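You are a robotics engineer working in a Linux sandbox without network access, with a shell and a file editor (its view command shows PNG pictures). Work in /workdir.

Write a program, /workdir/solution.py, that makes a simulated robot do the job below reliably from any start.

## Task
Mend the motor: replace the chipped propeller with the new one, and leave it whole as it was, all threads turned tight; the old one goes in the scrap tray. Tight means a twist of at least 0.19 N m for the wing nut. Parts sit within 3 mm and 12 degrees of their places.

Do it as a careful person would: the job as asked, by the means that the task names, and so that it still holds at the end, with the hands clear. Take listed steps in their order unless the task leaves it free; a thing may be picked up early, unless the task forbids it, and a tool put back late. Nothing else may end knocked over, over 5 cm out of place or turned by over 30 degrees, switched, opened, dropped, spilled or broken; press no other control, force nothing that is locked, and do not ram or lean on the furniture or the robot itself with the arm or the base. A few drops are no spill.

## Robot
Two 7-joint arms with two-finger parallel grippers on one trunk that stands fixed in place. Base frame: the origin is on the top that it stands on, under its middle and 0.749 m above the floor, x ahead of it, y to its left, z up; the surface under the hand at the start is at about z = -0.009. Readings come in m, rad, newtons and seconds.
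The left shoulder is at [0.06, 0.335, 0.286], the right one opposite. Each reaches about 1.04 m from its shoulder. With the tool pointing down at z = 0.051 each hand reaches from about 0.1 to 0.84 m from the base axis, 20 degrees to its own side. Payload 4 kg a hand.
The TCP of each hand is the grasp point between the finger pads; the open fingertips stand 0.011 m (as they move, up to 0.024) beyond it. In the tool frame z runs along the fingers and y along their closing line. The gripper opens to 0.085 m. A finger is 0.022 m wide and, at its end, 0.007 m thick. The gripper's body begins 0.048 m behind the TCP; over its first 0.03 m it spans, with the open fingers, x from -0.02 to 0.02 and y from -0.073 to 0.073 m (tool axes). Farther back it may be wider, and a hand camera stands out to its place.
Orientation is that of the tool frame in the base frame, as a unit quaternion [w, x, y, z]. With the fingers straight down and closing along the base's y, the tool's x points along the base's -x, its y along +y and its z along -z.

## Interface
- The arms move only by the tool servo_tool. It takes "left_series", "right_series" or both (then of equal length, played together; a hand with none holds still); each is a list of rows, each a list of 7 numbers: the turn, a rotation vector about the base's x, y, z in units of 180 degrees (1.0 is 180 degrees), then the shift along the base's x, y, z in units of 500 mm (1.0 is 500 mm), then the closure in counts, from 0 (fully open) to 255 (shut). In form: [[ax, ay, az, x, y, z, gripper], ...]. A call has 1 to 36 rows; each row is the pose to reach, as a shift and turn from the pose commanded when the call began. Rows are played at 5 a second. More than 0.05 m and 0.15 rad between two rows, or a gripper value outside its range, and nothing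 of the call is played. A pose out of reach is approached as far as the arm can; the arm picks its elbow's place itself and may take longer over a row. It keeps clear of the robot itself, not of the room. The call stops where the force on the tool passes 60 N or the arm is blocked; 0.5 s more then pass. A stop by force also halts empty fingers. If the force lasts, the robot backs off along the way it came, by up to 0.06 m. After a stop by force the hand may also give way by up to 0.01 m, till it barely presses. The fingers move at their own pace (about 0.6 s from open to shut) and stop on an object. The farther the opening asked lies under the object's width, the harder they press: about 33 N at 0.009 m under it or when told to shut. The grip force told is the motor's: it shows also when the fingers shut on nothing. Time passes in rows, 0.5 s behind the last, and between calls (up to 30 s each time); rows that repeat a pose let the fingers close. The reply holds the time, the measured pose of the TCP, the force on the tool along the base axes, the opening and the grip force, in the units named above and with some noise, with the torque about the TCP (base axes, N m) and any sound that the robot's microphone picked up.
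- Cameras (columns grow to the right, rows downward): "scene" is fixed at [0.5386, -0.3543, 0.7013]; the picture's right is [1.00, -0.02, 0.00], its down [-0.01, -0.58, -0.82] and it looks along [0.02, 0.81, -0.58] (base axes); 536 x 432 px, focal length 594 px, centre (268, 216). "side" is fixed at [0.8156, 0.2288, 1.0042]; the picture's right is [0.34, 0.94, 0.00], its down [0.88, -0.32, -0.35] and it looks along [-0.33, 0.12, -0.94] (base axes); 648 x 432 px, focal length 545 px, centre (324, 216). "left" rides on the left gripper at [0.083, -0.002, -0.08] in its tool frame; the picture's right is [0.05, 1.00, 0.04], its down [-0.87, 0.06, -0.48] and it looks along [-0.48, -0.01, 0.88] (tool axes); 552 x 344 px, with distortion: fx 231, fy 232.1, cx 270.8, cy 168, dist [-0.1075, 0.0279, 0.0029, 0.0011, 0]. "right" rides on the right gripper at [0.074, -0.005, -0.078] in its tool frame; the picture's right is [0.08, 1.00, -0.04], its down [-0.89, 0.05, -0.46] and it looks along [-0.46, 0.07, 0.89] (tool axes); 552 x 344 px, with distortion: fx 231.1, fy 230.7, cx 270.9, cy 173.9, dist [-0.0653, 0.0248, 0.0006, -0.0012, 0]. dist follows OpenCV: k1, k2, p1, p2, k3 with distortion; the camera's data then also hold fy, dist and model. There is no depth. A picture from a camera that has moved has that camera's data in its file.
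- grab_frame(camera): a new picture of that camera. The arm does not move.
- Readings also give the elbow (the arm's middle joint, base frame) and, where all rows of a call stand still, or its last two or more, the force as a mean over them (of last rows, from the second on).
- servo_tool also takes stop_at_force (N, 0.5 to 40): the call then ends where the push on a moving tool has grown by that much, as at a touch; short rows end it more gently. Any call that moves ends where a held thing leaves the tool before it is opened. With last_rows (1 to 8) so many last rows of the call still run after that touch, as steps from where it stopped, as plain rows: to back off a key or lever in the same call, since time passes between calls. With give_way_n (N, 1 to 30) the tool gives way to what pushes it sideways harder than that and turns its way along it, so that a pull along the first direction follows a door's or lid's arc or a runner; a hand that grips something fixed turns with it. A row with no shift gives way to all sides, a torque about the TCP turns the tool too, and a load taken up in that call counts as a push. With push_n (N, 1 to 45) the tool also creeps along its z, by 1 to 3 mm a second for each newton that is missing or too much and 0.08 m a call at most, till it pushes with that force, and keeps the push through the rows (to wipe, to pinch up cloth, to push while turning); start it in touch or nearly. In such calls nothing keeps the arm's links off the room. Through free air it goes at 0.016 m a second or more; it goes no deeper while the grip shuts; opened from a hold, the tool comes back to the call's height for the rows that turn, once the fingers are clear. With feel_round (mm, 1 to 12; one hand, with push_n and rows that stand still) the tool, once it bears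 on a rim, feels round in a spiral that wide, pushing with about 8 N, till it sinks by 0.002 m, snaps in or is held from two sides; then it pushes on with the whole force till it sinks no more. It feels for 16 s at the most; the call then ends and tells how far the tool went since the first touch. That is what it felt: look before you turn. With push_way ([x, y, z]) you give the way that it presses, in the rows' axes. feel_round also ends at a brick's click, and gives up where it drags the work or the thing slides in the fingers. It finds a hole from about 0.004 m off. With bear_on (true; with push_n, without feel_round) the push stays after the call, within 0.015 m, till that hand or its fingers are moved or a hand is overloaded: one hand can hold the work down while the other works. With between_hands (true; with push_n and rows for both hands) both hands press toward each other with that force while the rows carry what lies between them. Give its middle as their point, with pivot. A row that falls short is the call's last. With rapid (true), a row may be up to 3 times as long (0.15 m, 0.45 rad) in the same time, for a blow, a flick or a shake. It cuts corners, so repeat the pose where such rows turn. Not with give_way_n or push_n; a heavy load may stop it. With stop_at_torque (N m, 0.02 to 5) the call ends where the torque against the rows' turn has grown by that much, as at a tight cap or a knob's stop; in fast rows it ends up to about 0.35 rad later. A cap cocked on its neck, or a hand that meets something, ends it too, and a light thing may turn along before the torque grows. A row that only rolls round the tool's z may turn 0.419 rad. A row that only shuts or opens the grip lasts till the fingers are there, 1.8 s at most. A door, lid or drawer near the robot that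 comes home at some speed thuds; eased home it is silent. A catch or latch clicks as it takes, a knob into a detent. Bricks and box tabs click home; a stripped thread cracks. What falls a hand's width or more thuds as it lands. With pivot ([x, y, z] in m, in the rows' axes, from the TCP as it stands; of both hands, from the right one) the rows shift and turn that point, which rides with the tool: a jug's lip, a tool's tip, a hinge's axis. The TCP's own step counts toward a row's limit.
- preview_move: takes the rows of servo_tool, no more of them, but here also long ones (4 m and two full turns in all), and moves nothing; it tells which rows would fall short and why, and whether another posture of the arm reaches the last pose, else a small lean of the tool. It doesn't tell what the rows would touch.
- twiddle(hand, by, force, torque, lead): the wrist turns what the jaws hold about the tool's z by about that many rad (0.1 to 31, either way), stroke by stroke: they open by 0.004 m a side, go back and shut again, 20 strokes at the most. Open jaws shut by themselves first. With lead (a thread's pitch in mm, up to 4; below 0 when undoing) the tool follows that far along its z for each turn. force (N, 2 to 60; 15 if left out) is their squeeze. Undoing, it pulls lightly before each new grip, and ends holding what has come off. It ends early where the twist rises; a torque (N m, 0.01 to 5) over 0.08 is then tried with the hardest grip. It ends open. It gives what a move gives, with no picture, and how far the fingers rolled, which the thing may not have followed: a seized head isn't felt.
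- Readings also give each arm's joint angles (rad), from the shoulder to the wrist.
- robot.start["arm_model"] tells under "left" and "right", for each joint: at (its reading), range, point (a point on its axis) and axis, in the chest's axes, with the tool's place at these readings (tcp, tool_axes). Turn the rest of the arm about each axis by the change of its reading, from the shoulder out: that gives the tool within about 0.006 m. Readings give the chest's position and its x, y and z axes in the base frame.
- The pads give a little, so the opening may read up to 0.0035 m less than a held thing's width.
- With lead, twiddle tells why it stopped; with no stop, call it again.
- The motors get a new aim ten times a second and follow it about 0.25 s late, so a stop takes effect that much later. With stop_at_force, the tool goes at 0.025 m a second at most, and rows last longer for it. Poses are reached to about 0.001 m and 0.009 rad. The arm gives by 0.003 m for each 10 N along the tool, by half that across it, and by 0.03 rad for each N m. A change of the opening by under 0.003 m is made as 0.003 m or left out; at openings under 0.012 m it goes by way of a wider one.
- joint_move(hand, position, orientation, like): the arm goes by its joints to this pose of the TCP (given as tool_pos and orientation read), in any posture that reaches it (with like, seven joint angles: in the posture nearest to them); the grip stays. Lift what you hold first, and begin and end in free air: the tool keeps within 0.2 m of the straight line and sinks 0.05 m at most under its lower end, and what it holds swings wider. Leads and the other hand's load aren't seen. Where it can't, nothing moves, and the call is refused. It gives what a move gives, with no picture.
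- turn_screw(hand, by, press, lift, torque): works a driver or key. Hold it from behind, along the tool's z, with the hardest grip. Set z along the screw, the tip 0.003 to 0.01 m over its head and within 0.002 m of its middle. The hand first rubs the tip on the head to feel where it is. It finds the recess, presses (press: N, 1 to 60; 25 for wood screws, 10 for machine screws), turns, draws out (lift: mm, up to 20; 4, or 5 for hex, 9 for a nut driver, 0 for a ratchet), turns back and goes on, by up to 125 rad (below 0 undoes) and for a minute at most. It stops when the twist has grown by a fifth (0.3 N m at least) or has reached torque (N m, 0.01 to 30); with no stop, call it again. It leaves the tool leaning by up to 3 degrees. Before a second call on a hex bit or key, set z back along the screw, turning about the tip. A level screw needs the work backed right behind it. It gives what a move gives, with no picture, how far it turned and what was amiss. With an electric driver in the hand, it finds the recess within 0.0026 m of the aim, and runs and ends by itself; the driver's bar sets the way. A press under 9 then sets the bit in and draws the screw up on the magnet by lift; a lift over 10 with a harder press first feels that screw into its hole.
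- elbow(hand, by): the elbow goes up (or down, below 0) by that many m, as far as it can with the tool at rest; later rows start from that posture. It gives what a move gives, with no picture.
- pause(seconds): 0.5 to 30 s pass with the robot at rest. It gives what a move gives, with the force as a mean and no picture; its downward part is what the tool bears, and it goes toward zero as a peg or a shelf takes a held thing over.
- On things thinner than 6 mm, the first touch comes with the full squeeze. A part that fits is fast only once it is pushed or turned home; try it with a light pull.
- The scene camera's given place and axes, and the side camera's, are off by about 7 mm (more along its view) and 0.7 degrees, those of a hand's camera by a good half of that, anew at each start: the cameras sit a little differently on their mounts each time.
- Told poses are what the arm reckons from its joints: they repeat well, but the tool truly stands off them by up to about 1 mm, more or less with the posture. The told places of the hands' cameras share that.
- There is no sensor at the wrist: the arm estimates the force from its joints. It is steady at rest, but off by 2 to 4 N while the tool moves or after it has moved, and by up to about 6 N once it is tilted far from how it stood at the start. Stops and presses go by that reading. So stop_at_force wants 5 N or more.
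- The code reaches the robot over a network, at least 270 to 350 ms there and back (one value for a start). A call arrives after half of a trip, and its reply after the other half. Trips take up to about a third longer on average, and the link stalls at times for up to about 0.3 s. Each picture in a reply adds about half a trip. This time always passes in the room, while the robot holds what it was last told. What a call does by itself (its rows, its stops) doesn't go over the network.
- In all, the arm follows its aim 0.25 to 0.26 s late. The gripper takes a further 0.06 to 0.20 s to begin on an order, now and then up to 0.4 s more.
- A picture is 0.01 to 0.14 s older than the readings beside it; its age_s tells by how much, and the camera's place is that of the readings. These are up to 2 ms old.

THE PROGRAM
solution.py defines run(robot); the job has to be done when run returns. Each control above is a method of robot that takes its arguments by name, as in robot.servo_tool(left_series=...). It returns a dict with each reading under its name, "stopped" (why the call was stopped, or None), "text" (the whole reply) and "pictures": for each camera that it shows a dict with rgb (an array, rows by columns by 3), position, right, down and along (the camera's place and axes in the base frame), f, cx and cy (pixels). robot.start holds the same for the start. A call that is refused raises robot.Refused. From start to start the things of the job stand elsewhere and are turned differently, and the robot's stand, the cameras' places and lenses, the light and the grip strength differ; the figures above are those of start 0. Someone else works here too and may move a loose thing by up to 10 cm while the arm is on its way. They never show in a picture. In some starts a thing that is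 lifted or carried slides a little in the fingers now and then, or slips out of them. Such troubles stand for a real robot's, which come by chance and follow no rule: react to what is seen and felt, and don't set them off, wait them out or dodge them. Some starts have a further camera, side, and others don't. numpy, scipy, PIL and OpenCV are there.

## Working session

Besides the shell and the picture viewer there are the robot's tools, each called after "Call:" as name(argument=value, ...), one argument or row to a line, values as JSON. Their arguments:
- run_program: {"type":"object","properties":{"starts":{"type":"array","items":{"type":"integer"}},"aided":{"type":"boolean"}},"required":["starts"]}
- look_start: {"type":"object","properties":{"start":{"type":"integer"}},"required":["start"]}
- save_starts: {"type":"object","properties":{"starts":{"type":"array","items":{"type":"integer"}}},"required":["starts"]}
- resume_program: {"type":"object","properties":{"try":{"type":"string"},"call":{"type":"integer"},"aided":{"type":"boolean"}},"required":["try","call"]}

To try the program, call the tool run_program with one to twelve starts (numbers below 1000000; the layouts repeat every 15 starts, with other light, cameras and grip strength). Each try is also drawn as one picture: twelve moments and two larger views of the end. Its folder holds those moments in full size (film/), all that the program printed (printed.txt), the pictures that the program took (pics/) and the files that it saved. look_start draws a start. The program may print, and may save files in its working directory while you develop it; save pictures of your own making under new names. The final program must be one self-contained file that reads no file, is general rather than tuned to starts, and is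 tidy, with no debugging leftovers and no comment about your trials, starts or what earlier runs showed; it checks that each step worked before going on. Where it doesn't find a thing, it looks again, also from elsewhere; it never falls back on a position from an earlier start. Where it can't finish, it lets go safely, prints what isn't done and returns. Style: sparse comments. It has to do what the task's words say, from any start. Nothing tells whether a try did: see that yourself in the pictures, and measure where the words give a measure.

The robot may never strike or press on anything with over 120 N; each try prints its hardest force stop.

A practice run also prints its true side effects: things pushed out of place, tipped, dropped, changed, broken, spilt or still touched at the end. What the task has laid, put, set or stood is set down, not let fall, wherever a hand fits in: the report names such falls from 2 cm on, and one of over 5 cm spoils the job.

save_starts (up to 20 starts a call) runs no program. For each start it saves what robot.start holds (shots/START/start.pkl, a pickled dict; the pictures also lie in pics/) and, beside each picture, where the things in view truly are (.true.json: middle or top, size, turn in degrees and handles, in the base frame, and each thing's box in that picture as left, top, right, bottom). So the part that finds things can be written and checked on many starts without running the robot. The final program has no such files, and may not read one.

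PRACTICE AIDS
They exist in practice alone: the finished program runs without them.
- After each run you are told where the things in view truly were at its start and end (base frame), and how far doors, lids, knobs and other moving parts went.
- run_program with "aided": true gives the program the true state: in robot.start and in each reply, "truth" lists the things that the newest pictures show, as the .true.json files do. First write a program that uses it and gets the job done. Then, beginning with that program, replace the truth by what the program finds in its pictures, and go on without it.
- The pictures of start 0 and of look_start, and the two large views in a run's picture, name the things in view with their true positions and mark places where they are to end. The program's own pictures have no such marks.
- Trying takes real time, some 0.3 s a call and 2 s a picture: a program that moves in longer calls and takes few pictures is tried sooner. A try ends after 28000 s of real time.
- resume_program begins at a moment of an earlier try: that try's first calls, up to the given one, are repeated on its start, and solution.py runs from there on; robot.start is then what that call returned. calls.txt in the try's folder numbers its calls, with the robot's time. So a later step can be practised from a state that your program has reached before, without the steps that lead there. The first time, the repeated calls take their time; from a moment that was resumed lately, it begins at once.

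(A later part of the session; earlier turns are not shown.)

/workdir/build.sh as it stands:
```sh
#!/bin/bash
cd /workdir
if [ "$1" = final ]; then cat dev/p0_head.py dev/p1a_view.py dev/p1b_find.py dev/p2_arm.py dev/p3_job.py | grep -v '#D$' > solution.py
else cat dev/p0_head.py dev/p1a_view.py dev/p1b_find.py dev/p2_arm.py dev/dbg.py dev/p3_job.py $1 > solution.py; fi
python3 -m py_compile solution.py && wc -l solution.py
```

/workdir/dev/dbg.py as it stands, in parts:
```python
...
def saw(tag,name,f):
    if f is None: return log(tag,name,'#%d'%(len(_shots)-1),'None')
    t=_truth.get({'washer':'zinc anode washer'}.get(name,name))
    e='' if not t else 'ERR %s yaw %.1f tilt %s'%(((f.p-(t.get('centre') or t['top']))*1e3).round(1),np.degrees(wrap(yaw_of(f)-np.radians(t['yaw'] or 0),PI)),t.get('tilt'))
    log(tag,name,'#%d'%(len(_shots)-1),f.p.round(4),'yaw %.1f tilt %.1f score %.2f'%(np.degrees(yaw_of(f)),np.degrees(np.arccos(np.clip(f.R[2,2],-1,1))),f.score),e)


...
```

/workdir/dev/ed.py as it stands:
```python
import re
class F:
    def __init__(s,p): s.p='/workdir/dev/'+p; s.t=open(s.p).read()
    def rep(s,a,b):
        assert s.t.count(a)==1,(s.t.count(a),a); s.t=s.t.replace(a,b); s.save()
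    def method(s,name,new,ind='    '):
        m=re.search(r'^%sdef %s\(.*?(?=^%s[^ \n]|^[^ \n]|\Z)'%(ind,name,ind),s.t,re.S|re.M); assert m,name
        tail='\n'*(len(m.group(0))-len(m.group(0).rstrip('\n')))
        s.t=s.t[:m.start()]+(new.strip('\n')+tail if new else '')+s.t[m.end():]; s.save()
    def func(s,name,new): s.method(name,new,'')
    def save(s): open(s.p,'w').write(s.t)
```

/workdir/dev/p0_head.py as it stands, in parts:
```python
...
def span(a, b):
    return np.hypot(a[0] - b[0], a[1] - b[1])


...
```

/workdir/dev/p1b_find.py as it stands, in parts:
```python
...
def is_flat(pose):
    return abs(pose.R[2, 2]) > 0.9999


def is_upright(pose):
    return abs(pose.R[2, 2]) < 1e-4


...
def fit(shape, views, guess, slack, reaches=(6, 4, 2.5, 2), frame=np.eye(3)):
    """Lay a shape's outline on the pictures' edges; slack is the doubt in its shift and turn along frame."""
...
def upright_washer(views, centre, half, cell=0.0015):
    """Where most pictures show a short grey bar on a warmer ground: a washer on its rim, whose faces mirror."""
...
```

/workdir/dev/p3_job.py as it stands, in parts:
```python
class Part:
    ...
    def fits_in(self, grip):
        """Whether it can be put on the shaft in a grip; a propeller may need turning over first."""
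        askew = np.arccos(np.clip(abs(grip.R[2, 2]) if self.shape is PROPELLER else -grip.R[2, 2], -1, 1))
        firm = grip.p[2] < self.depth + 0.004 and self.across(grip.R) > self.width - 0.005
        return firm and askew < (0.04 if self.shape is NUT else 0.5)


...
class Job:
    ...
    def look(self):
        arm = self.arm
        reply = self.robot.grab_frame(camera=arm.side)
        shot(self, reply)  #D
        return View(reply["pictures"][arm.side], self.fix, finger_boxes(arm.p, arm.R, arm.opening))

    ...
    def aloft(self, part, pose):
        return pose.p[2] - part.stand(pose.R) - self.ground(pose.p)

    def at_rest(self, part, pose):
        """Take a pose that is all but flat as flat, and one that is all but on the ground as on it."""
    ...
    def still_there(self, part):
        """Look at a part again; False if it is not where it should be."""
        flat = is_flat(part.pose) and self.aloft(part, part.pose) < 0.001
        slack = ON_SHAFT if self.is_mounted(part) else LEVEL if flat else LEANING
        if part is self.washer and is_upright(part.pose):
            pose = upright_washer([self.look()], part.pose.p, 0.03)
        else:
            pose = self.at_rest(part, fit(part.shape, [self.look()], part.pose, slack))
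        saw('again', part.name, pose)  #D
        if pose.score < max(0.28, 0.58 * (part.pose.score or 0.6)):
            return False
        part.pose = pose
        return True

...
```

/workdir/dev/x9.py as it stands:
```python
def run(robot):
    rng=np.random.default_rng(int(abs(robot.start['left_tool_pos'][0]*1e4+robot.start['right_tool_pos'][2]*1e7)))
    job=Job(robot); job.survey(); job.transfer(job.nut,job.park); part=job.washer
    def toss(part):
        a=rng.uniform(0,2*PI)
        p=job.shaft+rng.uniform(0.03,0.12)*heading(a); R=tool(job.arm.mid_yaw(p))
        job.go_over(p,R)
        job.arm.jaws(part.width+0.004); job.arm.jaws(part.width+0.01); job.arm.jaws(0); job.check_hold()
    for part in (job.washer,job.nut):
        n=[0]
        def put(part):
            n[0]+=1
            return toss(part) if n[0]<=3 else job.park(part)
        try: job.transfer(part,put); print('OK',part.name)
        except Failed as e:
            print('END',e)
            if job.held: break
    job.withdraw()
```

```bash
cd /workdir; grep "again\|part_in\|closed\|regard\|DROPPED\|BLOCKED\|over seat\|past end\|FEEL\|open 0.0 " runs/101_start429/log.txt | grep -v "score 0.[0-4]" | cut -c1-150; echo; sed -n '/== put/,/== take/p' runs/097_start520/log.txt | head -24 | cut -c1-150
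```

```text
part_in washer #2 [0.5374 0.3625 0.0103] yaw -28.9 tilt 90.0 score 0.69 ERR [ 1.4 -1.5  2.3] yaw -0.9 tilt 90
again washer #3 [0.5374 0.3634 0.0103] yaw -29.7 tilt 90.0 score 0.69 ERR [ 1.4 -0.6  2.3] yaw -1.7 tilt 90
again washer #4 [0.5375 0.3635 0.0103] yaw -29.4 tilt 90.0 score 0.69 ERR [ 1.5 -0.5  2.3] yaw -1.4 tilt 90
again washer #5 [0.5372 0.3635 0.0103] yaw -29.0 tilt 90.0 score 0.69 ERR [ 1.2 -0.5  2.3] yaw -1.0 tilt 90
   BLOCKED at 13.2
part_in washer #8 [0.5347 0.3616 0.0103] yaw -40.4 tilt 90.0 score 0.68 ERR [ 0.7 -1.4  2.3] yaw -6.4 tilt 90
again washer #9 [0.5367 0.3605 0.0103] yaw -39.4 tilt 90.0 score 0.70 ERR [ 2.7 -2.5  2.3] yaw -5.4 tilt 90
again washer #10 [0.5387 0.3587 0.0103] yaw -40.7 tilt 90.0 score 0.70 ERR [ 4.7 -4.3  2.3] yaw -6.7 tilt 90
   BLOCKED at 19.4
part_in washer #13 [0.5348 0.3616 0.0103] yaw -41.5 tilt 90.0 score 0.68 ERR [ 0.8 -1.4  2.3] yaw -6.5 tilt 90
   go t=424.0 p [0.5787 0.3619 0.1786] err [0.2 0.3 0.3] yaw 179.9 roll -0.06 lean [-0.1 22.6] F [ 1.  -1.1  0.6] Mz 0.07 open 0.0  
   go t=426.0 p [0.5788 0.3613 0.1549] err [ 0.3 -0.3  0.1] yaw 180.0 roll -0.06 lean [-0.1 22.7] F [0.  0.5 1.9] Mz 0.1 open 0.0  
   go t=431.4 p [0.5357 0.3618 0.0535] err [ 0.   0.2 -0. ] yaw 179.9 roll -0.07 lean [-0.1 22.8] F [ 0.4 -0.9  1.4] Mz 0.14 open 0.0  
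   go t=433.2 p [0.5365 0.362  0.0476] err [0.8 0.4 0. ] yaw 179.9 roll -0.07 lean [-0.1 22.7] F [-0.8 -0.3  3. ] Mz 0.06 open 0.0 stopped in row 5 (l
   go t=434.4 p [0.5365 0.362  0.0476] err [0.  0.  1.5] yaw 179.9 roll -0.07 lean [-0.1 22.7] F [-1.3 -0.3  5. ] Mz 0.07 open 0.0  
   go t=438.2 p [0.5616 0.3129 0.0461] err [ 0.1 -0.1  0. ] yaw 179.9 roll 0.03 lean [-0.1 22.8] F [-0.3  1.   0.3] Mz 0.23 open 0.0  
   go t=440.2 p [0.5987 0.3137 0.1337] err [0.1 0.8 0.1] yaw 179.9 roll 0.03 lean [-0.1 22.7] F [3.8 0.9 1.9] Mz 0.11 open 0.0  
   go t=441.8 p [0.599  0.3131 0.1786] err [0.4 0.2 0.3] yaw 179.9 roll 0.03 lean [-0.1 22.7] F [0.1 1.1 0.5] Mz 0.01 open 0.0  
part_in washer #16 [0.369  0.658  0.0087] yaw -1.3 tilt 0.0 score 0.51 ERR [-172.   301.     0.7] yaw 46.7 tilt 90
part_in washer #16 [0.5407 0.3546 0.0103] yaw -50.1 tilt 90.0 score 0.69 ERR [-0.3 -2.4  2.3] yaw -2.1 tilt 90
again washer #17 [0.5427 0.3552 0.0103] yaw -41.9 tilt 90.0 score 0.69 ERR [ 1.7 -1.8  2.3] yaw 6.1 tilt 90
again washer #18 [0.5432 0.3552 0.0103] yaw -29.9 tilt 90.0 score 0.68 ERR [ 2.2 -1.8  2.3] yaw 18.1 tilt 90
   BLOCKED at 21.3
part_in washer #21 [0.5411 0.3547 0.0103] yaw -50.4 tilt 90.0 score 0.69 ERR [ 0.1 -2.3  2.3] yaw -2.4 tilt 90
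again washer #22 [0.5437 0.3524 0.0103] yaw -49.1 tilt 90.0 score 0.70 ERR [ 2.7 -4.6  2.3] yaw -1.1 tilt 90
again washer #23 [0.5453 0.3504 0.0103] yaw -48.1 tilt 90.0 score 0.70 ERR [ 4.3 -6.6  2.3] yaw -0.1 tilt 90
   BLOCKED at 17.5
part_in washer #26 [0.5397 0.3538 0.0103] yaw -57.3 tilt 90.0 score 0.69 ERR [-0.3 -2.2  2.3] yaw -1.3 tilt 90
again washer #27 [0.5407 0.3547 0.0103] yaw -51.4 tilt 90.0 score 0.69 ERR [ 0.7 -1.3  2.3] yaw 4.6 tilt 90
again washer #28 [0.5413 0.355  0.0103] yaw -45.0 tilt 90.0 score 0.69 ERR [ 1.3 -1.   2.3] yaw 11.0 tilt 90
   BLOCKED at 21.0
part_in washer #31 [0.5398 0.3537 0.0103] yaw -56.4 tilt 90.0 score 0.69 ERR [-0.2 -2.3  2.3] yaw -0.4 tilt 90
   go t=585.6 p [0.5401 0.3535 0.1784] err [ 0.3 -0.2  0.1] yaw 149.9 roll -0.57 lean [-0.1 -0.1] F [ 0.1  0.5 -1. ] Mz 0.02 open 0.0  
   go t=587.4 p [0.54   0.3538 0.161 ] err [ 0.2  0.1 -0.9] yaw 149.7 roll -0.57 lean [-0.1  0. ] F [ 0.9 -1.6  1.3] Mz 0.08 open 0.0  
   go t=592.8 p [0.5397 0.3544 0.0516] err [-0.1  0.7 -0.3] yaw 149.7 roll -0.57 lean [-0.1 -0.1] F [0.9 0.2 1.9] Mz 0.18 open 0.0  
   go t=594.7 p [0.5399 0.3543 0.0451] err [0.1 0.6 0. ] yaw 149.7 roll -0.57 lean [-0.1 -0.1] F [1.  0.9 2.7] Mz 0.22 open 0.0 stopped in row 5 (left
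   go t=595.9 p [0.5401 0.3542 0.0451] err [ 0.2 -0.1  1.5] yaw 149.7 roll -0.57 lean [-0.1 -0.1] F [-0.2  0.7  7.2] Mz 0.19 open 0.0  
   go t=599.7 p [0.5658 0.3067 0.0452] err [0.9 1.4 1.6] yaw 149.9 roll -0.47 lean [-0.  -0.1] F [1.3 3.4 4.5] Mz -0.02 open 0.0  
   go t=602.0 p [0.566  0.3066 0.1408] err [ 0.2 -0.1  0.6] yaw 149.7 roll -0.48 lean [-0.1 -0.1] F [ 0.1 -0.1  0.2] Mz -0.05 open 0.0  
   go t=603.6 p [0.566  0.3068 0.179 ] err [0.2 0.1 0.7] yaw 149.7 roll -0.48 lean [-0.1 -0.1] F [ 0.5  0.9 -0.3] Mz 0.15 open 0.0  
part_in washer #34 [0.5654 0.3079 0.0103] yaw -52.8 tilt 90.0 score 0.69 ERR [ 0.4 -2.1  2.3] yaw 3.2 tilt 90
again washer #35 [0.5659 0.3067 0.0103] yaw -58.8 tilt 90.0 score 0.69 ERR [ 0.9 -3.3  2.3] yaw -2.8 tilt 90
again washer #36 [0.5656 0.3074 0.0103] yaw -67.1 tilt 90.0 score 0.70 ERR [ 0.6 -2.6  2.3] yaw -11.1 tilt 90
again washer #37 [0.5648 0.3078 0.0103] yaw 71.6 tilt 90.0 score 0.66 ERR [-0.2 -2.2  2.3] yaw -52.4 tilt 90
   closed t=648.7 p [0.5632 0.3064 0.0221] err [-0.1 -0.3  0.1] yaw 37.1 roll -2.45 lean [ 5.5 -7.2] F [-0.3 -1.5  2.4] Mz 0.12 open 0.0257  
   go t=651.7 p [0.5514 0.2986 0.1093] err [0. 0. 0.] yaw 37.1 roll -2.43 lean [ 5.5 -7.4] F [1.2 0.6 1.9] Mz 0.1 open 0.0 stopped in row 5 (left hand
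   DROPPED t=651.7 p [0.5514 0.2986 0.1093] err [0. 0. 0.] yaw 37.1 roll -2.43 lean [ 5.5 -7.4] F [1.2 0.6 1.9] Mz 0.1 open 0.0 stopped in row 5 (left
part_in washer #40 [0.57   0.2929 0.0103] yaw -45.2 tilt 90.0 score 0.69 ERR [ 1.  -2.1  2.3] yaw 0.8 tilt 90
again washer #41 [0.5695 0.292  0.0103] yaw -55.5 tilt 90.0 score 0.69 ERR [ 0.5 -3.   2.3] yaw -9.5 tilt 90
again washer #42 [0.5695 0.2914 0.0103] yaw -63.5 tilt 90.0 score 0.69 ERR [ 0.5 -3.6  2.3] yaw -17.5 tilt 90
again washer #43 [0.5697 0.2915 0.0103] yaw -73.6 tilt 90.0 score 0.68 ERR [ 0.7 -3.5  2.3] yaw -27.6 tilt 90
again washer #44 [0.5697 0.2922 0.0103] yaw -82.9 tilt 90.0 score 0.68 ERR [ 0.7 -2.8  2.3] yaw -36.9 tilt 90
   closed t=702.4 p [0.565  0.2881 0.0232] err [-0.1  0.4  0.2] yaw 44.7 roll -2.28 lean [ 18.9 -19.2] F [2.6 0.4 1.7] Mz 0.21 open 0.0261  
regard washer #46 [0.5282 0.1905 0.0302] yaw 122.5 tilt 26.0 score 0.67 ERR [-0.8 -0.5 -8.8] yaw -62.5 tilt 26
again washer #47 [0.5261 0.19   0.0008] yaw 111.3 tilt 0.0 score 0.79 ERR [ 0.1 -1.   0.8] yaw -71.7 tilt 0
again washer #48 [0.5262 0.1901 0.0008] yaw 106.9 tilt 0.0 score 0.69 ERR [ 0.2 -0.9  0.8] yaw -76.1 tilt 0
again washer #49 [0.5264 0.1903 0.0008] yaw 106.6 tilt 0.0 score 0.57 ERR [ 0.4 -0.7  0.8] yaw -76.4 tilt 0
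   closed t=753.9 p [0.5264 0.1906 0.0225] err [0.2 0.5 0.2] yaw -150.2 roll 0.82 lean [-0.1  0.1] F [1.7 0.6 2.3] Mz 0.15 open 0.0261  
regard washer #50 [0.4374 0.3297 0.1561] yaw 73.1 tilt 0.3 score 0.77 ERR [ 0.4 -0.3  1.1] yaw -71.9 tilt 0
past end washer 21.2
over seat 0.0 -0.2
again washer #52 [0.4374 0.3298 0.1046] yaw 77.5 tilt 0.0 score 0.77 ERR [ 0.4 -0.2  0.6] yaw -71.5 tilt 0

== put washer
   go t=441.5 p [0.5289 0.1774 0.1724] err [-0.1  0.3 -0.3] yaw -119.4 roll 1.37 lean [ 55.  -30.7] F [-0.4  2.4 -2.3] Mz -0.08 open 0.0261  ['head pa
   go t=446.2 p [0.4907 0.4162 0.1717] err [ 0.2  0.5 -1. ] yaw -161.2 roll 0.13 lean [-8.9 25.2] F [ 0.2 -1.4  2.8] Mz -0.2 open 0.0261  ['head pan, 
regard washer #7 [0.4839 0.4136 0.1571] yaw -69.9 tilt 0.3 score 0.70 ERR [ 0.9 -0.4  1.1] yaw 69.1 tilt 1
   shift [0.  0.2 0.1] turn [-0.5  0.  -1.2] 
   go t=449.0 p [0.4906 0.4156 0.1423] err [ 0.1 -0.1 -0.5] yaw -162.6 roll 0.11 lean [-8.1 25.5] F [0.  1.5 2.7] Mz 0.06 open 0.0261  ['head pan, til
   go t=453.7 p [0.4908 0.4155 0.1207] err [ 0.3 -0.2  0. ] yaw -162.6 roll 0.11 lean [-8.1 25.7] F [ 1.5 -1.1  2.8] Mz -0.13 open 0.0261 stopped in r
past end washer 14.1
mounted washer #8 [0.4834 0.4134 0.1054] yaw -85.0 tilt 0.0 score 0.66 ERR [0.4 0.4 0.4] yaw 55.0 tilt 1
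over seat 6.1 6.9
   WORKED t=457.1 p [0.4913 0.4159 0.1204] err [0.8 0.2 2.2] yaw -162.6 roll 0.11 lean [-8.1 25.5] F [ 0.2 -0.8  6. ] Mz -0.05 open 0.0261  ['head pan
   go t=458.6 p [0.4909 0.4156 0.1205] err [ 0.4 -0.1  0. ] yaw -162.6 roll 0.11 lean [-8.1 25.5] F [ 2.1 -0.3  3.6] Mz -0.16 open 0.0261 stopped in r
mounted washer #9 [0.4834 0.4134 0.1054] yaw -85.6 tilt 0.0 score 0.64 ERR [0.4 0.4 0.4] yaw 54.4 tilt 1
over seat 6.2 6.7
   WORKED t=461.9 p [0.4913 0.4157 0.1204] err [0.8 0.  2.4] yaw -162.6 roll 0.11 lean [-8.1 25.5] F [0.3 1.  8.9] Mz -0.05 open 0.0261  ['head pan, t
   go t=463.7 p [0.4918 0.4158 0.1204] err [1.3 0.1 0. ] yaw -162.6 roll 0.11 lean [-8.1 25.7] F [1.1 0.5 2.3] Mz -0.1 open 0.0261 stopped in row 4 (l
mounted washer #10 [0.4835 0.4134 0.1053] yaw -87.9 tilt 0.0 score 0.64 ERR [-0.5 -0.6  0.3] yaw 52.1 tilt 1
over seat 6.0 6.6
   WORKED t=467.0 p [0.4911 0.4157 0.1204] err [0.6 0.  2.5] yaw -162.6 roll 0.11 lean [-8.1 25.5] F [3.  0.8 6.7] Mz -0.04 open 0.0261  ['head pan, t
   go t=468.8 p [0.4917 0.4159 0.1204] err [1.2 0.2 0. ] yaw -162.6 roll 0.11 lean [-8.1 25.7] F [2.2 1.1 2.4] Mz -0.06 open 0.0261 stopped in row 5 (
mounted washer #11 [0.4834 0.4136 0.1052] yaw -58.1 tilt 0.0 score 0.66 ERR [-0.6 -0.4  0.2] yaw 81.9 tilt 1
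over seat 6.0 6.6
   WORKED t=472.2 p [0.4911 0.4157 0.1204] err [0.6 0.  2.5] yaw -162.6 roll 0.11 lean [-8.1 25.5] F [0.6 1.3 8.5] Mz 0.01 open 0.0261  ['head pan, ti
   go t=474.2 p [0.4917 0.416  0.1204] err [1.2 0.3 0. ] yaw -162.6 roll 0.11 lean [-8.1 25.7] F [1.  0.2 3.2] Mz -0.17 open 0.0261 stopped in row 5 (
```

```bash
cd /workdir/dev && cat > _e.py <<'E'
from ed import F
f=F('p3_job.py')
f.rep('''        if part is self.washer and is_upright(part.pose):
            pose = upright_washer([self.look()], part.pose.p, 0.03)
        else:
            pose = self.at_rest(part, fit(part.shape, [self.look()], part.pose, slack))
''','''        pose = self.at_rest(part, fit(part.shape, [self.look()], part.pose, slack))
''')
f.rep('''        flat = is_flat(part.pose) and self.aloft(part, part.pose) < 0.001
''','''        if part is self.washer and is_upright(part.pose):
            seen = upright_washer([self.look()], part.pose.p, 0.03)
            saw('again', part.name, seen)  #D
            return seen.score > 0.4 and span(seen.p, part.pose.p) < 0.01
        flat = is_flat(part.pose) and self.aloft(part, part.pose) < 0.001
''')
f.rep("        return firm and askew <","        return firm and not self.on_side and askew <")
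E
python _e.py; cd ..; ./build.sh dev/x9.py
```

```text
1601 solution.py
```

Call:
run_program(
  starts=[521,522,523,524,525,526,527,528,529,530,531,532],
  aided=true,
)

```text
start 521: the program ran to its end; ended at 1065 s after 446 calls; force stops 0; side effects: tp nut on the floor; picture: runs/103_start521/film.png
truly, at the start (base frame, m): new propeller middle [0.158, -0.123, 0.015], turned 176.0 degrees; zinc anode washer middle [0.23, -0.372, 0.107], turned -84.0 degrees; wing nut middle [0.23, -0.372, 0.122], turned -84.0 degrees; chipped propeller middle [0.23, -0.372, 0.085], turned -84.0 degrees; scrap tray top [0.275, -0.565, 0.002], turned -93.0 degrees; leaflet middle [0.516, -0.246, 0.131], turned -80.0 degrees; scrap tray middle [0.275, -0.565, 0.009], turned -93.0 degrees; yellow plug middle [0.367, 0.099, 0.006], turned -104.0 degrees
truly, at the end (base frame, m): new propeller middle [0.158, -0.123, 0.015], turned 176.0 degrees; zinc anode washer middle [0.325, -0.143, 0.003], turned 108.0 degrees; wing nut middle [-0.121, 0.007, -0.731], turned 73.0 degrees; chipped propeller middle [0.23, -0.372, 0.085], turned -79.0 degrees; scrap tray top [0.273, -0.565, 0.002], turned -93.0 degrees; leaflet middle [0.507, -0.273, 0.131], turned -78.0 degrees
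The washer is not where it should be; looking for it.
The washer is not where it should be; looking for it.
The washer is not where it should be; looking for it.
OK washer
The wing nut is not where it should be; looking for it.
The wing nut is not where it should be; looking for it.
The wing nut is not where it should be; looking for it.
END the wing nut is nowhere in sight

start 522: the program ran to its end; ended at 729 s after 328 calls; force stops 0; side effects: none; picture: runs/103_start522/film.png
truly, at the start (base frame, m): new propeller middle [0.289, 0.248, 0.011], turned -62.0 degrees; zinc anode washer middle [0.429, 0.416, 0.103], turned 51.0 degrees; wing nut middle [0.429, 0.416, 0.12], turned -42.0 degrees; chipped propeller middle [0.429, 0.416, 0.081], turned 51.0 degrees; scrap tray top [0.548, 0.584, -0.003], turned 38.0 degrees; scrap tray middle [0.548, 0.584, 0.005], turned 38.0 degrees; leaflet middle [0.175, 0.644, 0.127], turned 49.0 degrees
truly, at the end (base frame, m): new propeller middle [0.289, 0.248, 0.011], turned -62.0 degrees; zinc anode washer middle [0.534, 0.287, -0.001], turned 115.0 degrees; wing nut middle [0.483, 0.488, 0.004], turned 72.0 degrees; chipped propeller middle [0.429, 0.416, 0.081], turned 55.0 degrees; scrap tray top [0.548, 0.584, -0.003], turned 38.0 degrees; scrap tray middle [0.548, 0.584, 0.005], turned 38.0 degrees
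The washer is not where it should be; looking for it.
The washer is not where it should be; looking for it.
The washer is not where it should be; looking for it.
The washer is not where it should be; looking for it.
OK washer
The wing nut is not where it should be; looking for it.
END the wing nut is nowhere in sight

start 523: the program ran to its end; ended at 1655 s after 711 calls; force stops 0; side effects: none; picture: runs/103_start523/film.png
truly, at the start (base frame, m): new propeller middle [0.35, 0.271, 0.008], turned -32.0 degrees; zinc anode washer middle [0.512, 0.374, 0.1], turned 45.0 degrees; wing nut middle [0.512, 0.374, 0.115], turned 45.0 degrees; chipped propeller middle [0.512, 0.374, 0.078], turned 45.0 degrees; scrap tray top [0.64, 0.497, -0.005], turned 52.0 degrees; leaflet middle [0.309, 0.563, 0.124], turned 50.0 degrees; scrap tray middle [0.64, 0.497, 0.002], turned 52.0 degrees
truly, at the end (base frame, m): new propeller middle [0.318, 0.254, 0.008], turned -35.0 degrees; zinc anode washer middle [0.603, 0.24, -0.004], turned 165.0 degrees; wing nut middle [0.689, 0.363, 0.002], turned 134.0 degrees; chipped propeller middle [0.513, 0.375, 0.078], turned 48.0 degrees; scrap tray top [0.643, 0.499, -0.005], turned 53.0 degrees; scrap tray middle [0.643, 0.499, 0.002], turned 53.0 degrees
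The washer is not where it should be; looking for it.
The washer is not where it should be; looking for it.
The washer is not where it should be; looking for it.
The washer is not where it should be; looking for it.
OK washer
The wing nut is not where it should be; looking for it.
END the wing nut could not be picked up

start 524: the program ran to its end; ended at 2634 s after 1079 calls; force stops 0; side effects: none; picture: runs/103_start524/film.png
truly, at the start (base frame, m): new propeller middle [0.305, 0.239, 0.01], turned 150.0 degrees; zinc anode washer middle [0.523, 0.398, 0.101], turned 44.0 degrees; wing nut middle [0.523, 0.398, 0.117], turned 44.0 degrees; chipped propeller middle [0.523, 0.398, 0.08], turned 44.0 degrees; scrap tray top [0.664, 0.549, -0.004], turned 52.0 degrees; leaflet middle [0.288, 0.587, 0.125], turned 35.0 degrees; scrap tray middle [0.664, 0.549, 0.004], turned 52.0 degrees
truly, at the end (base frame, m): new propeller middle [0.305, 0.239, 0.01], turned 150.0 degrees; zinc anode washer middle [0.448, 0.464, 0.055], turned 77.0 degrees; wing nut middle [0.415, 0.515, 0.003], turned -102.0 degrees; chipped propeller middle [0.524, 0.399, 0.08], turned 44.0 degrees; scrap tray top [0.664, 0.549, -0.004], turned 52.0 degrees; leaflet middle [0.288, 0.587, 0.125], turned 35.0 degrees; scrap tray middle [0.664, 0.549, 0.004], turned 52.0 degrees
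The washer is not where it should be; looking for it.
The washer is not where it should be; looking for it.
The washer is not where it should be; looking for it.
The washer is not where it should be; looking for it.
The washer is not where it should be; looking for it.
The washer is not where it should be; looking for it.
END the washer keeps getting away
The wing nut is not where it should be; looking for it.
The wing nut is not where it should be; looking for it.
The wing nut is not where it should be; looking for it.
The wing nut is not where it should be; looking for it.
The wing nut is not where it should be; looking for it.
The wing nut is not where it should be; looking for it.
END the wing nut keeps getting away

start 525: the program ran to its end; ended at 811 s after 367 calls; force stops 0; side effects: none; picture: runs/103_start525/film.png
truly, at the start (base frame, m): new propeller middle [0.381, 0.322, 0.008], turned -70.0 degrees; zinc anode washer middle [0.505, 0.412, 0.099], turned 46.0 degrees; wing nut middle [0.505, 0.412, 0.114], turned 46.0 degrees; chipped propeller middle [0.505, 0.412, 0.078], turned 46.0 degrees; scrap tray top [0.649, 0.559, -0.006], turned 54.0 degrees; leaflet middle [0.399, 0.677, 0.123], turned 47.0 degrees; scrap tray middle [0.649, 0.559, 0.002], turned 54.0 degrees
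truly, at the end (base frame, m): new propeller middle [0.381, 0.322, 0.008], turned -68.0 degrees; zinc anode washer middle [0.61, 0.287, -0.005], turned -121.0 degrees; wing nut middle [0.525, 0.252, 0.001], turned -90.0 degrees; chipped propeller middle [0.505, 0.412, 0.078], turned 48.0 degrees; scrap tray top [0.649, 0.559, -0.006], turned 54.0 degrees
The washer is not where it should be; looking for it.
The washer is not where it should be; looking for it.
The washer is not where it should be; looking for it.
OK washer
The wing nut is not where it should be; looking for it.
The wing nut is not where it should be; looking for it.
The wing nut is not where it should be; looking for it.
The wing nut is not where it should be; looking for it.
OK wing nut

start 526: the program ran to its end; ended at 1244 s after 543 calls; force stops 0; side effects: none; picture: runs/103_start526/film.png
truly, at the start (base frame, m): new propeller middle [0.288, 0.158, 0.009], turned -179.0 degrees; zinc anode washer middle [0.444, 0.307, 0.1], turned 44.0 degrees; wing nut middle [0.444, 0.307, 0.117], turned -48.0 degrees; chipped propeller middle [0.444, 0.307, 0.079], turned 44.0 degrees; scrap tray top [0.601, 0.43, -0.005], turned 26.0 degrees; leaflet middle [0.257, 0.589, 0.124], turned 49.0 degrees; scrap tray middle [0.601, 0.43, 0.003], turned 26.0 degrees
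truly, at the end (base frame, m): new propeller middle [0.288, 0.158, 0.009], turned -179.0 degrees; zinc anode washer middle [0.54, 0.172, -0.004], turned -99.0 degrees; wing nut middle [0.449, 0.146, 0.002], turned -120.0 degrees; chipped propeller middle [0.444, 0.307, 0.079], turned 42.0 degrees; scrap tray top [0.603, 0.431, -0.005], turned 25.0 degrees; scrap tray middle [0.603, 0.431, 0.003], turned 25.0 degrees
The washer is not where it should be; looking for it.
The washer is not where it should be; looking for it.
The washer is not where it should be; looking for it.
The washer is not where it should be; looking for it.
OK washer
The wing nut is not where it should be; looking for it.
The wing nut is not where it should be; looking for it.
The wing nut is not where it should be; looking for it.
The wing nut is not where it should be; looking for it.
OK wing nut

start 527: the program ran to its end; ended at 1334 s after 562 calls; force stops 0; side effects: none; picture: runs/103_start527/film.png
truly, at the start (base frame, m): new propeller middle [0.257, 0.358, 0.008], turned 137.0 degrees; zinc anode washer middle [0.467, 0.462, 0.1], turned 50.0 degrees; wing nut middle [0.467, 0.462, 0.118], turned -19.0 degrees; chipped propeller middle [0.467, 0.462, 0.078], turned 50.0 degrees; scrap tray top [0.575, 0.6, -0.005], turned 31.0 degrees; leaflet middle [0.225, 0.701, 0.124], turned 56.0 degrees
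truly, at the end (base frame, m): new propeller middle [0.219, 0.341, 0.008], turned 143.0 degrees; zinc anode washer middle [0.394, 0.55, 0.054], turned 45.0 degrees; wing nut middle [0.558, 0.326, 0.002], turned -60.0 degrees; chipped propeller middle [0.467, 0.462, 0.078], turned 51.0 degrees; scrap tray top [0.578, 0.602, -0.005], turned 31.0 degrees; scrap tray middle [0.578, 0.602, 0.002], turned 31.0 degrees
The washer is not where it should be; looking for it.
END the washer is nowhere in sight
The wing nut is not where it should be; looking for it.
The wing nut is not where it should be; looking for it.
The wing nut is not where it should be; looking for it.
The wing nut is not where it should be; looking for it.
The wing nut is not where it should be; looking for it.
OK wing nut

start 528: the program ran to its end; ended at 1139 s after 487 calls; force stops 0; side effects: tp nut on the floor; picture: runs/103_start528/film.png
truly, at the start (base frame, m): new propeller middle [0.281, 0.29, 0.011], turned -41.0 degrees; zinc anode washer middle [0.5, 0.37, 0.103], turned 44.0 degrees; wing nut middle [0.5, 0.37, 0.118], turned 44.0 degrees; chipped propeller middle [0.5, 0.37, 0.081], turned 44.0 degrees; scrap tray top [0.621, 0.512, -0.002], turned 33.0 degrees; leaflet middle [0.36, 0.656, 0.127], turned 31.0 degrees; scrap tray middle [0.621, 0.512, 0.005], turned 33.0 degrees
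truly, at the end (base frame, m): new propeller middle [0.281, 0.29, 0.011], turned -41.0 degrees; zinc anode washer middle [0.591, 0.235, -0.001], turned 6.0 degrees; wing nut middle [0.747, -0.982, -0.735], turned -102.0 degrees; chipped propeller middle [0.5, 0.369, 0.081], turned 49.0 degrees; scrap tray top [0.625, 0.515, -0.002], turned 32.0 degrees
The washer is not where it should be; looking for it.
The washer is not where it should be; looking for it.
The washer is not where it should be; looking for it.
OK washer
The wing nut is not where it should be; looking for it.
The wing nut is not where it should be; looking for it.
The wing nut is not where it should be; looking for it.
The wing nut is not where it should be; looking for it.
END the wing nut is nowhere in sight

start 529: the program ran to its end; ended at 948 s after 422 calls; force stops 0; side effects: none; picture: runs/103_start529/film.png
truly, at the start (base frame, m): new propeller middle [0.478, 0.155, 0.01], turned -42.0 degrees; zinc anode washer middle [0.531, 0.378, 0.101], turned 43.0 degrees; wing nut middle [0.531, 0.378, 0.117], turned -139.0 degrees; chipped propeller middle [0.531, 0.378, 0.08], turned 43.0 degrees; scrap tray top [0.667, 0.496, -0.004], turned 50.0 degrees; leaflet middle [0.368, 0.677, 0.126], turned 45.0 degrees; scrap tray middle [0.667, 0.496, 0.004], turned 50.0 degrees
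truly, at the end (base frame, m): new propeller middle [0.476, 0.154, 0.01], turned -43.0 degrees; zinc anode washer middle [0.671, 0.304, -0.003], turned -67.0 degrees; wing nut middle [0.612, 0.238, 0.003], turned -60.0 degrees; chipped propeller middle [0.531, 0.378, 0.08], turned 48.0 degrees; scrap tray top [0.66, 0.507, -0.004], turned 50.0 degrees; scrap tray middle [0.66, 0.507, 0.004], turned 50.0 degrees
The washer is not where it should be; looking for it.
The washer is not where it should be; looking for it.
The washer is not where it should be; looking for it.
OK washer
The wing nut is not where it should be; looking for it.
The wing nut is not where it should be; looking for it.
The wing nut is not where it should be; looking for it.
The wing nut is not where it should be; looking for it.
OK wing nut

start 530: the program ran to its end; ended at 969 s after 442 calls; force stops 0; side effects: tp anode on the floor; picture: runs/103_start530/film.png
truly, at the start (base frame, m): new propeller middle [0.423, 0.225, 0.012], turned -171.0 degrees; zinc anode washer middle [0.467, 0.446, 0.104], turned 52.0 degrees; wing nut middle [0.467, 0.446, 0.119], turned 52.0 degrees; chipped propeller middle [0.467, 0.446, 0.082], turned 52.0 degrees; scrap tray top [0.595, 0.593, -0.001], turned 60.0 degrees; scrap tray middle [0.595, 0.593, 0.006], turned 60.0 degrees; leaflet middle [0.231, 0.627, 0.128], turned 38.0 degrees
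truly, at the end (base frame, m): new propeller middle [0.423, 0.225, 0.012], turned -171.0 degrees; zinc anode washer middle [1.212, -0.159, -0.74], turned -73.0 degrees; wing nut middle [0.557, 0.31, 0.006], turned -120.0 degrees; chipped propeller middle [0.467, 0.445, 0.082], turned 53.0 degrees; scrap tray top [0.596, 0.594, -0.001], turned 59.0 degrees; scrap tray middle [0.596, 0.594, 0.006], turned 59.0 degrees
The washer is not where it should be; looking for it.
The washer is not where it should be; looking for it.
The washer is not where it should be; looking for it.
END the washer is nowhere in sight
The wing nut is not where it should be; looking for it.
The wing nut is not where it should be; looking for it.
END the wing nut cannot be set the right way up

start 531: the program ran to its end; ended at 1778 s after 690 calls; force stops 0; side effects: none; picture: runs/103_start531/film.png
truly, at the start (base frame, m): new propeller middle [0.244, -0.323, 0.016], turned 113.0 degrees; zinc anode washer middle [0.209, -0.601, 0.108], turned -88.0 degrees; wing nut middle [0.209, -0.601, 0.126], turned -119.0 degrees; chipped propeller middle [0.209, -0.601, 0.086], turned -88.0 degrees; scrap tray top [0.214, -0.81, 0.002], turned -96.0 degrees; yellow plug middle [0.396, -0.124, 0.007], turned -134.0 degrees; scrap tray middle [0.214, -0.81, 0.01], turned -96.0 degrees
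truly, at the end (base frame, m): new propeller middle [0.244, -0.323, 0.016], turned 113.0 degrees; zinc anode washer middle [0.044, -0.611, 0.004], turned -102.0 degrees; wing nut middle [0.193, -0.721, 0.01], turned 25.0 degrees; chipped propeller middle [0.208, -0.601, 0.086], turned -88.0 degrees; scrap tray top [0.214, -0.81, 0.002], turned -96.0 degrees; scrap tray middle [0.214, -0.81, 0.01], turned -96.0 degrees; leaflet middle [0.498, -0.523, 0.132], turned -95.0 degrees
The washer is not where it should be; looking for it.
The washer is not where it should be; looking for it.
The washer is not where it should be; looking for it.
The washer is not where it should be; looking for it.
The washer is not where it should be; looking for it.
OK washer
The wing nut is not where it should be; looking for it.
The wing nut is not where it should be; looking for it.
The wing nut is not where it should be; looking for it.
The wing nut is not where it should be; looking for it.
The wing nut is not where it should be; looking for it.
The wing nut is not where it should be; looking for it.
END the arm was stopped: stopped in row 3 (right hand): the arm was blocked (forearm on something outside); the commanded pose is now the measured one

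start 532: the program ran to its end; ended at 735 s after 347 calls; force stops 0; side effects: none; picture: runs/103_start532/film.png
truly, at the start (base frame, m): new propeller middle [0.492, 0.188, 0.012], turned -152.0 degrees; zinc anode washer middle [0.468, 0.384, 0.104], turned 47.0 degrees; wing nut middle [0.468, 0.384, 0.119], turned 47.0 degrees; chipped propeller middle [0.468, 0.384, 0.082], turned 47.0 degrees; scrap tray top [0.585, 0.554, -0.001], turned 60.0 degrees; leaflet middle [0.315, 0.633, 0.128], turned 57.0 degrees; scrap tray middle [0.585, 0.554, 0.006], turned 60.0 degrees; yellow plug middle [0.071, 0.143, 0.003], turned 106.0 degrees
truly, at the end (base frame, m): new propeller middle [0.492, 0.188, 0.012], turned -152.0 degrees; zinc anode washer middle [0.337, 0.235, 0.0], turned 40.0 degrees; wing nut middle [0.476, 0.662, 0.006], turned 135.0 degrees; chipped propeller middle [0.468, 0.383, 0.082], turned 44.0 degrees; scrap tray top [0.585, 0.554, -0.001], turned 60.0 degrees; leaflet middle [0.315, 0.633, 0.128], turned 57.0 degrees; scrap tray middle [0.585, 0.554, 0.006], turned 60.0 degrees
The washer is not where it should be; looking for it.
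The washer is not where it should be; looking for it.
The washer is not where it should be; looking for it.
OK washer
The wing nut is not where it should be; looking for it.
The wing nut is not where it should be; looking for it.
The wing nut is not where it should be; looking for it.
END the arm was stopped: stopped in row 4 (left hand): the arm was blocked (forearm on something outside); the commanded pose is now the measured one
```

```bash
cd /workdir && ls runs | tail -20 && wc -l dev/p*.py && cat build.sh && cat dev/x9.py
```

```text
095_start520
096_start510
097_start520
098_start514
099_start421
100_start429
101_start429
102_start423
103_start521
103_start522
103_start523
103_start524
103_start525
103_start526
103_start527
103_start528
103_start529
103_start530
103_start531
103_start532
   76 dev/p0_head.py
  189 dev/p1a_view.py
  248 dev/p1b_find.py
  144 dev/p2_arm.py
  879 dev/p3_job.py
 1536 total
#!/bin/bash
cd /workdir
if [ "$1" = final ]; then cat dev/p0_head.py dev/p1a_view.py dev/p1b_find.py dev/p2_arm.py dev/p3_job.py | grep -v '#D$' > solution.py
else cat dev/p0_head.py dev/p1a_view.py dev/p1b_find.py dev/p2_arm.py dev/dbg.py dev/p3_job.py $1 > solution.py; fi
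python3 -m py_compile solution.py && wc -l solution.py
def run(robot):
    rng=np.random.default_rng(int(abs(robot.start['left_tool_pos'][0]*1e4+robot.start['right_tool_pos'][2]*1e7)))
    job=Job(robot); job.survey(); job.transfer(job.nut,job.park); part=job.washer
    def toss(part):
        a=rng.uniform(0,2*PI)
        p=job.shaft+rng.uniform(0.03,0.12)*heading(a); R=tool(job.arm.mid_yaw(p))
        job.go_over(p,R)
        job.arm.jaws(part.width+0.004); job.arm.jaws(part.width+0.01); job.arm.jaws(0); job.check_hold()
    for part in (job.washer,job.nut):
        n=[0]
        def put(part):
            n[0]+=1
            return toss(part) if n[0]<=3 else job.park(part)
        try: job.transfer(part,put); print('OK',part.name)
        except Failed as e:
            print('END',e)
            if job.held: break
    job.withdraw()
```

```bash
cd /workdir && diff dev/p3_job.bak7 dev/p3_job.py; diff dev/p1b_find.bak7 dev/p1b_find.py
```

```text
40c40
<         return firm and askew < (0.04 if self.shape is NUT else 0.5)
---
>         return firm and not self.on_side and askew < (0.04 if self.shape is NUT else 0.5)
206a207,209
>         if not other:
>             guesses += [guess for view in views for guess in sightings(part.shape, view, z + 0.09)
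>                         if footprint(guess.p, self.motor, 0.1, 0.035)]
208a212,215
>         if part is self.washer:
>             under = at(np.mean([view.eye for view in views], 0), self.bench + part.radius)
>             p, R, score = upright_washer(views, under, 0.3)
>             poses.append(Pose(at(p, self.ground(p) + part.radius), R, score))
216c223
<         """The score that a sighting must have; much else looks like a washer, above all like one on its rim."""
---
>         """The score that a sighting must have; much else looks like a washer, above all like one that leans."""
219,220c226,227
<         if part is self.washer and not is_flat(pose):
<             proof = 0.63 + 20 * abs(self.aloft(part, pose)) + clutter
---
>         if part is self.washer and not is_flat(pose) and not is_upright(pose):
>             proof = max(0.52, 0.63 + 20 * min(abs(self.aloft(part, pose)), 0.008) + clutter)
420a428,431
>         if part is self.washer and is_upright(part.pose):
>             seen = upright_washer([self.look()], part.pose.p, 0.03)
>             saw('again', part.name, seen)  #D
>             return seen.score > 0.4 and span(seen.p, part.pose.p) < 0.01
463c474,475
<         way = max(ring(1, 0), key=lambda way: np.linalg.norm(middle + 0.02 * way - walls, axis=1).min())
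---
>         way = max(ring(1, 0), key=lambda way: min(np.linalg.norm(middle + far * way - walls, axis=1).min() - 0.4 * far
>                                                   for far in (0.02, 0.04, 0.06)))
47a48,51
> def is_upright(pose):
>     return abs(pose.R[2, 2]) < 1e-4
> 
> 
183,185c187,211
< def is_grey(shape, view, pose):
<     colour = np.median(view.sample(view.project(pose.p + 0.75 * shape.points @ pose.R.T)), 0)
<     return np.ptp(colour) < 0.42 * (colour.max() + 12)
---
> def is_grey(rgb):
>     return np.ptp(rgb, axis=-1) < 0.42 * (rgb.max(-1) + 12)
> 
> 
> def upright_washer(views, centre, half, cell=0.0015):
>     """Where most pictures show a short grey bar on a warmer ground: a washer on its rim, whose faces mirror."""
>     def moved(plan, offsets):
>         return [np.roll(plan, -k, (0, 1)) for k in np.round(offsets[:, :2] / cell).astype(int)]
> 
>     bar = box((-0.006, 0, 0.006), (0,), (0,))
>     border = np.vstack([box((-0.008, 0, 0.008), (-0.009, 0.009), (0,)), box((-0.019, 0.019), (-0.004, 0.004), (0,))])
>     yaws, contrasts = np.arange(18) * PI / 18, []
>     for view in views:
>         image, valid, grid = view.plan(centre + 0.011 * UP, half, cell)
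>         image = cv2.GaussianBlur(image, (0, 0), 1)
>         tint = np.log(image + 12) @ np.float32([-0.42, -0.42, 1])
>         inner, outer = np.where(valid & is_grey(image), tint, -9), np.where(valid, tint, 9)
>         contrasts.append([np.min(moved(inner, bar @ R.T), 0) - np.max(moved(outer, border @ R.T), 0)
>                           for R in map(rz, yaws)])
>     contrast = np.median(contrasts, 0)
>     peak = np.unravel_index(np.argmax(contrast), contrast.shape)
>     near = np.linalg.norm(grid - grid[peak[1:]], axis=2) < 0.012
>     weights = np.maximum(contrast[:, near] - 0.3 * contrast[peak], 1e-9)
>     p, yaw = np.average(grid[near], 0, weights.sum(0)), np.angle(weights.sum(1) @ np.exp(2j * yaws)) / 2
>     return Pose(at(p, centre[2]), rz(yaw) @ turn([PI / 2, 0, 0]), 0.7 * np.tanh(contrast[peak] / 0.09))
195,197c221,222
<         return [pose for turns, count in (([np.eye(3)], 6), (turns_of(8, [PI / 2]), 6))
<                 for pose in outline_peaks(shape, view, centre, half, 0.0015, turns, count)
<                 if is_grey(shape, view, pose)]
---
>         return [pose for pose in outline_peaks(shape, view, centre, half, 0.0015, [np.eye(3)], 6)
>                 if is_grey(np.median(view.sample(view.project(pose.p + 0.75 * shape.points @ pose.R.T)), 0))]
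```

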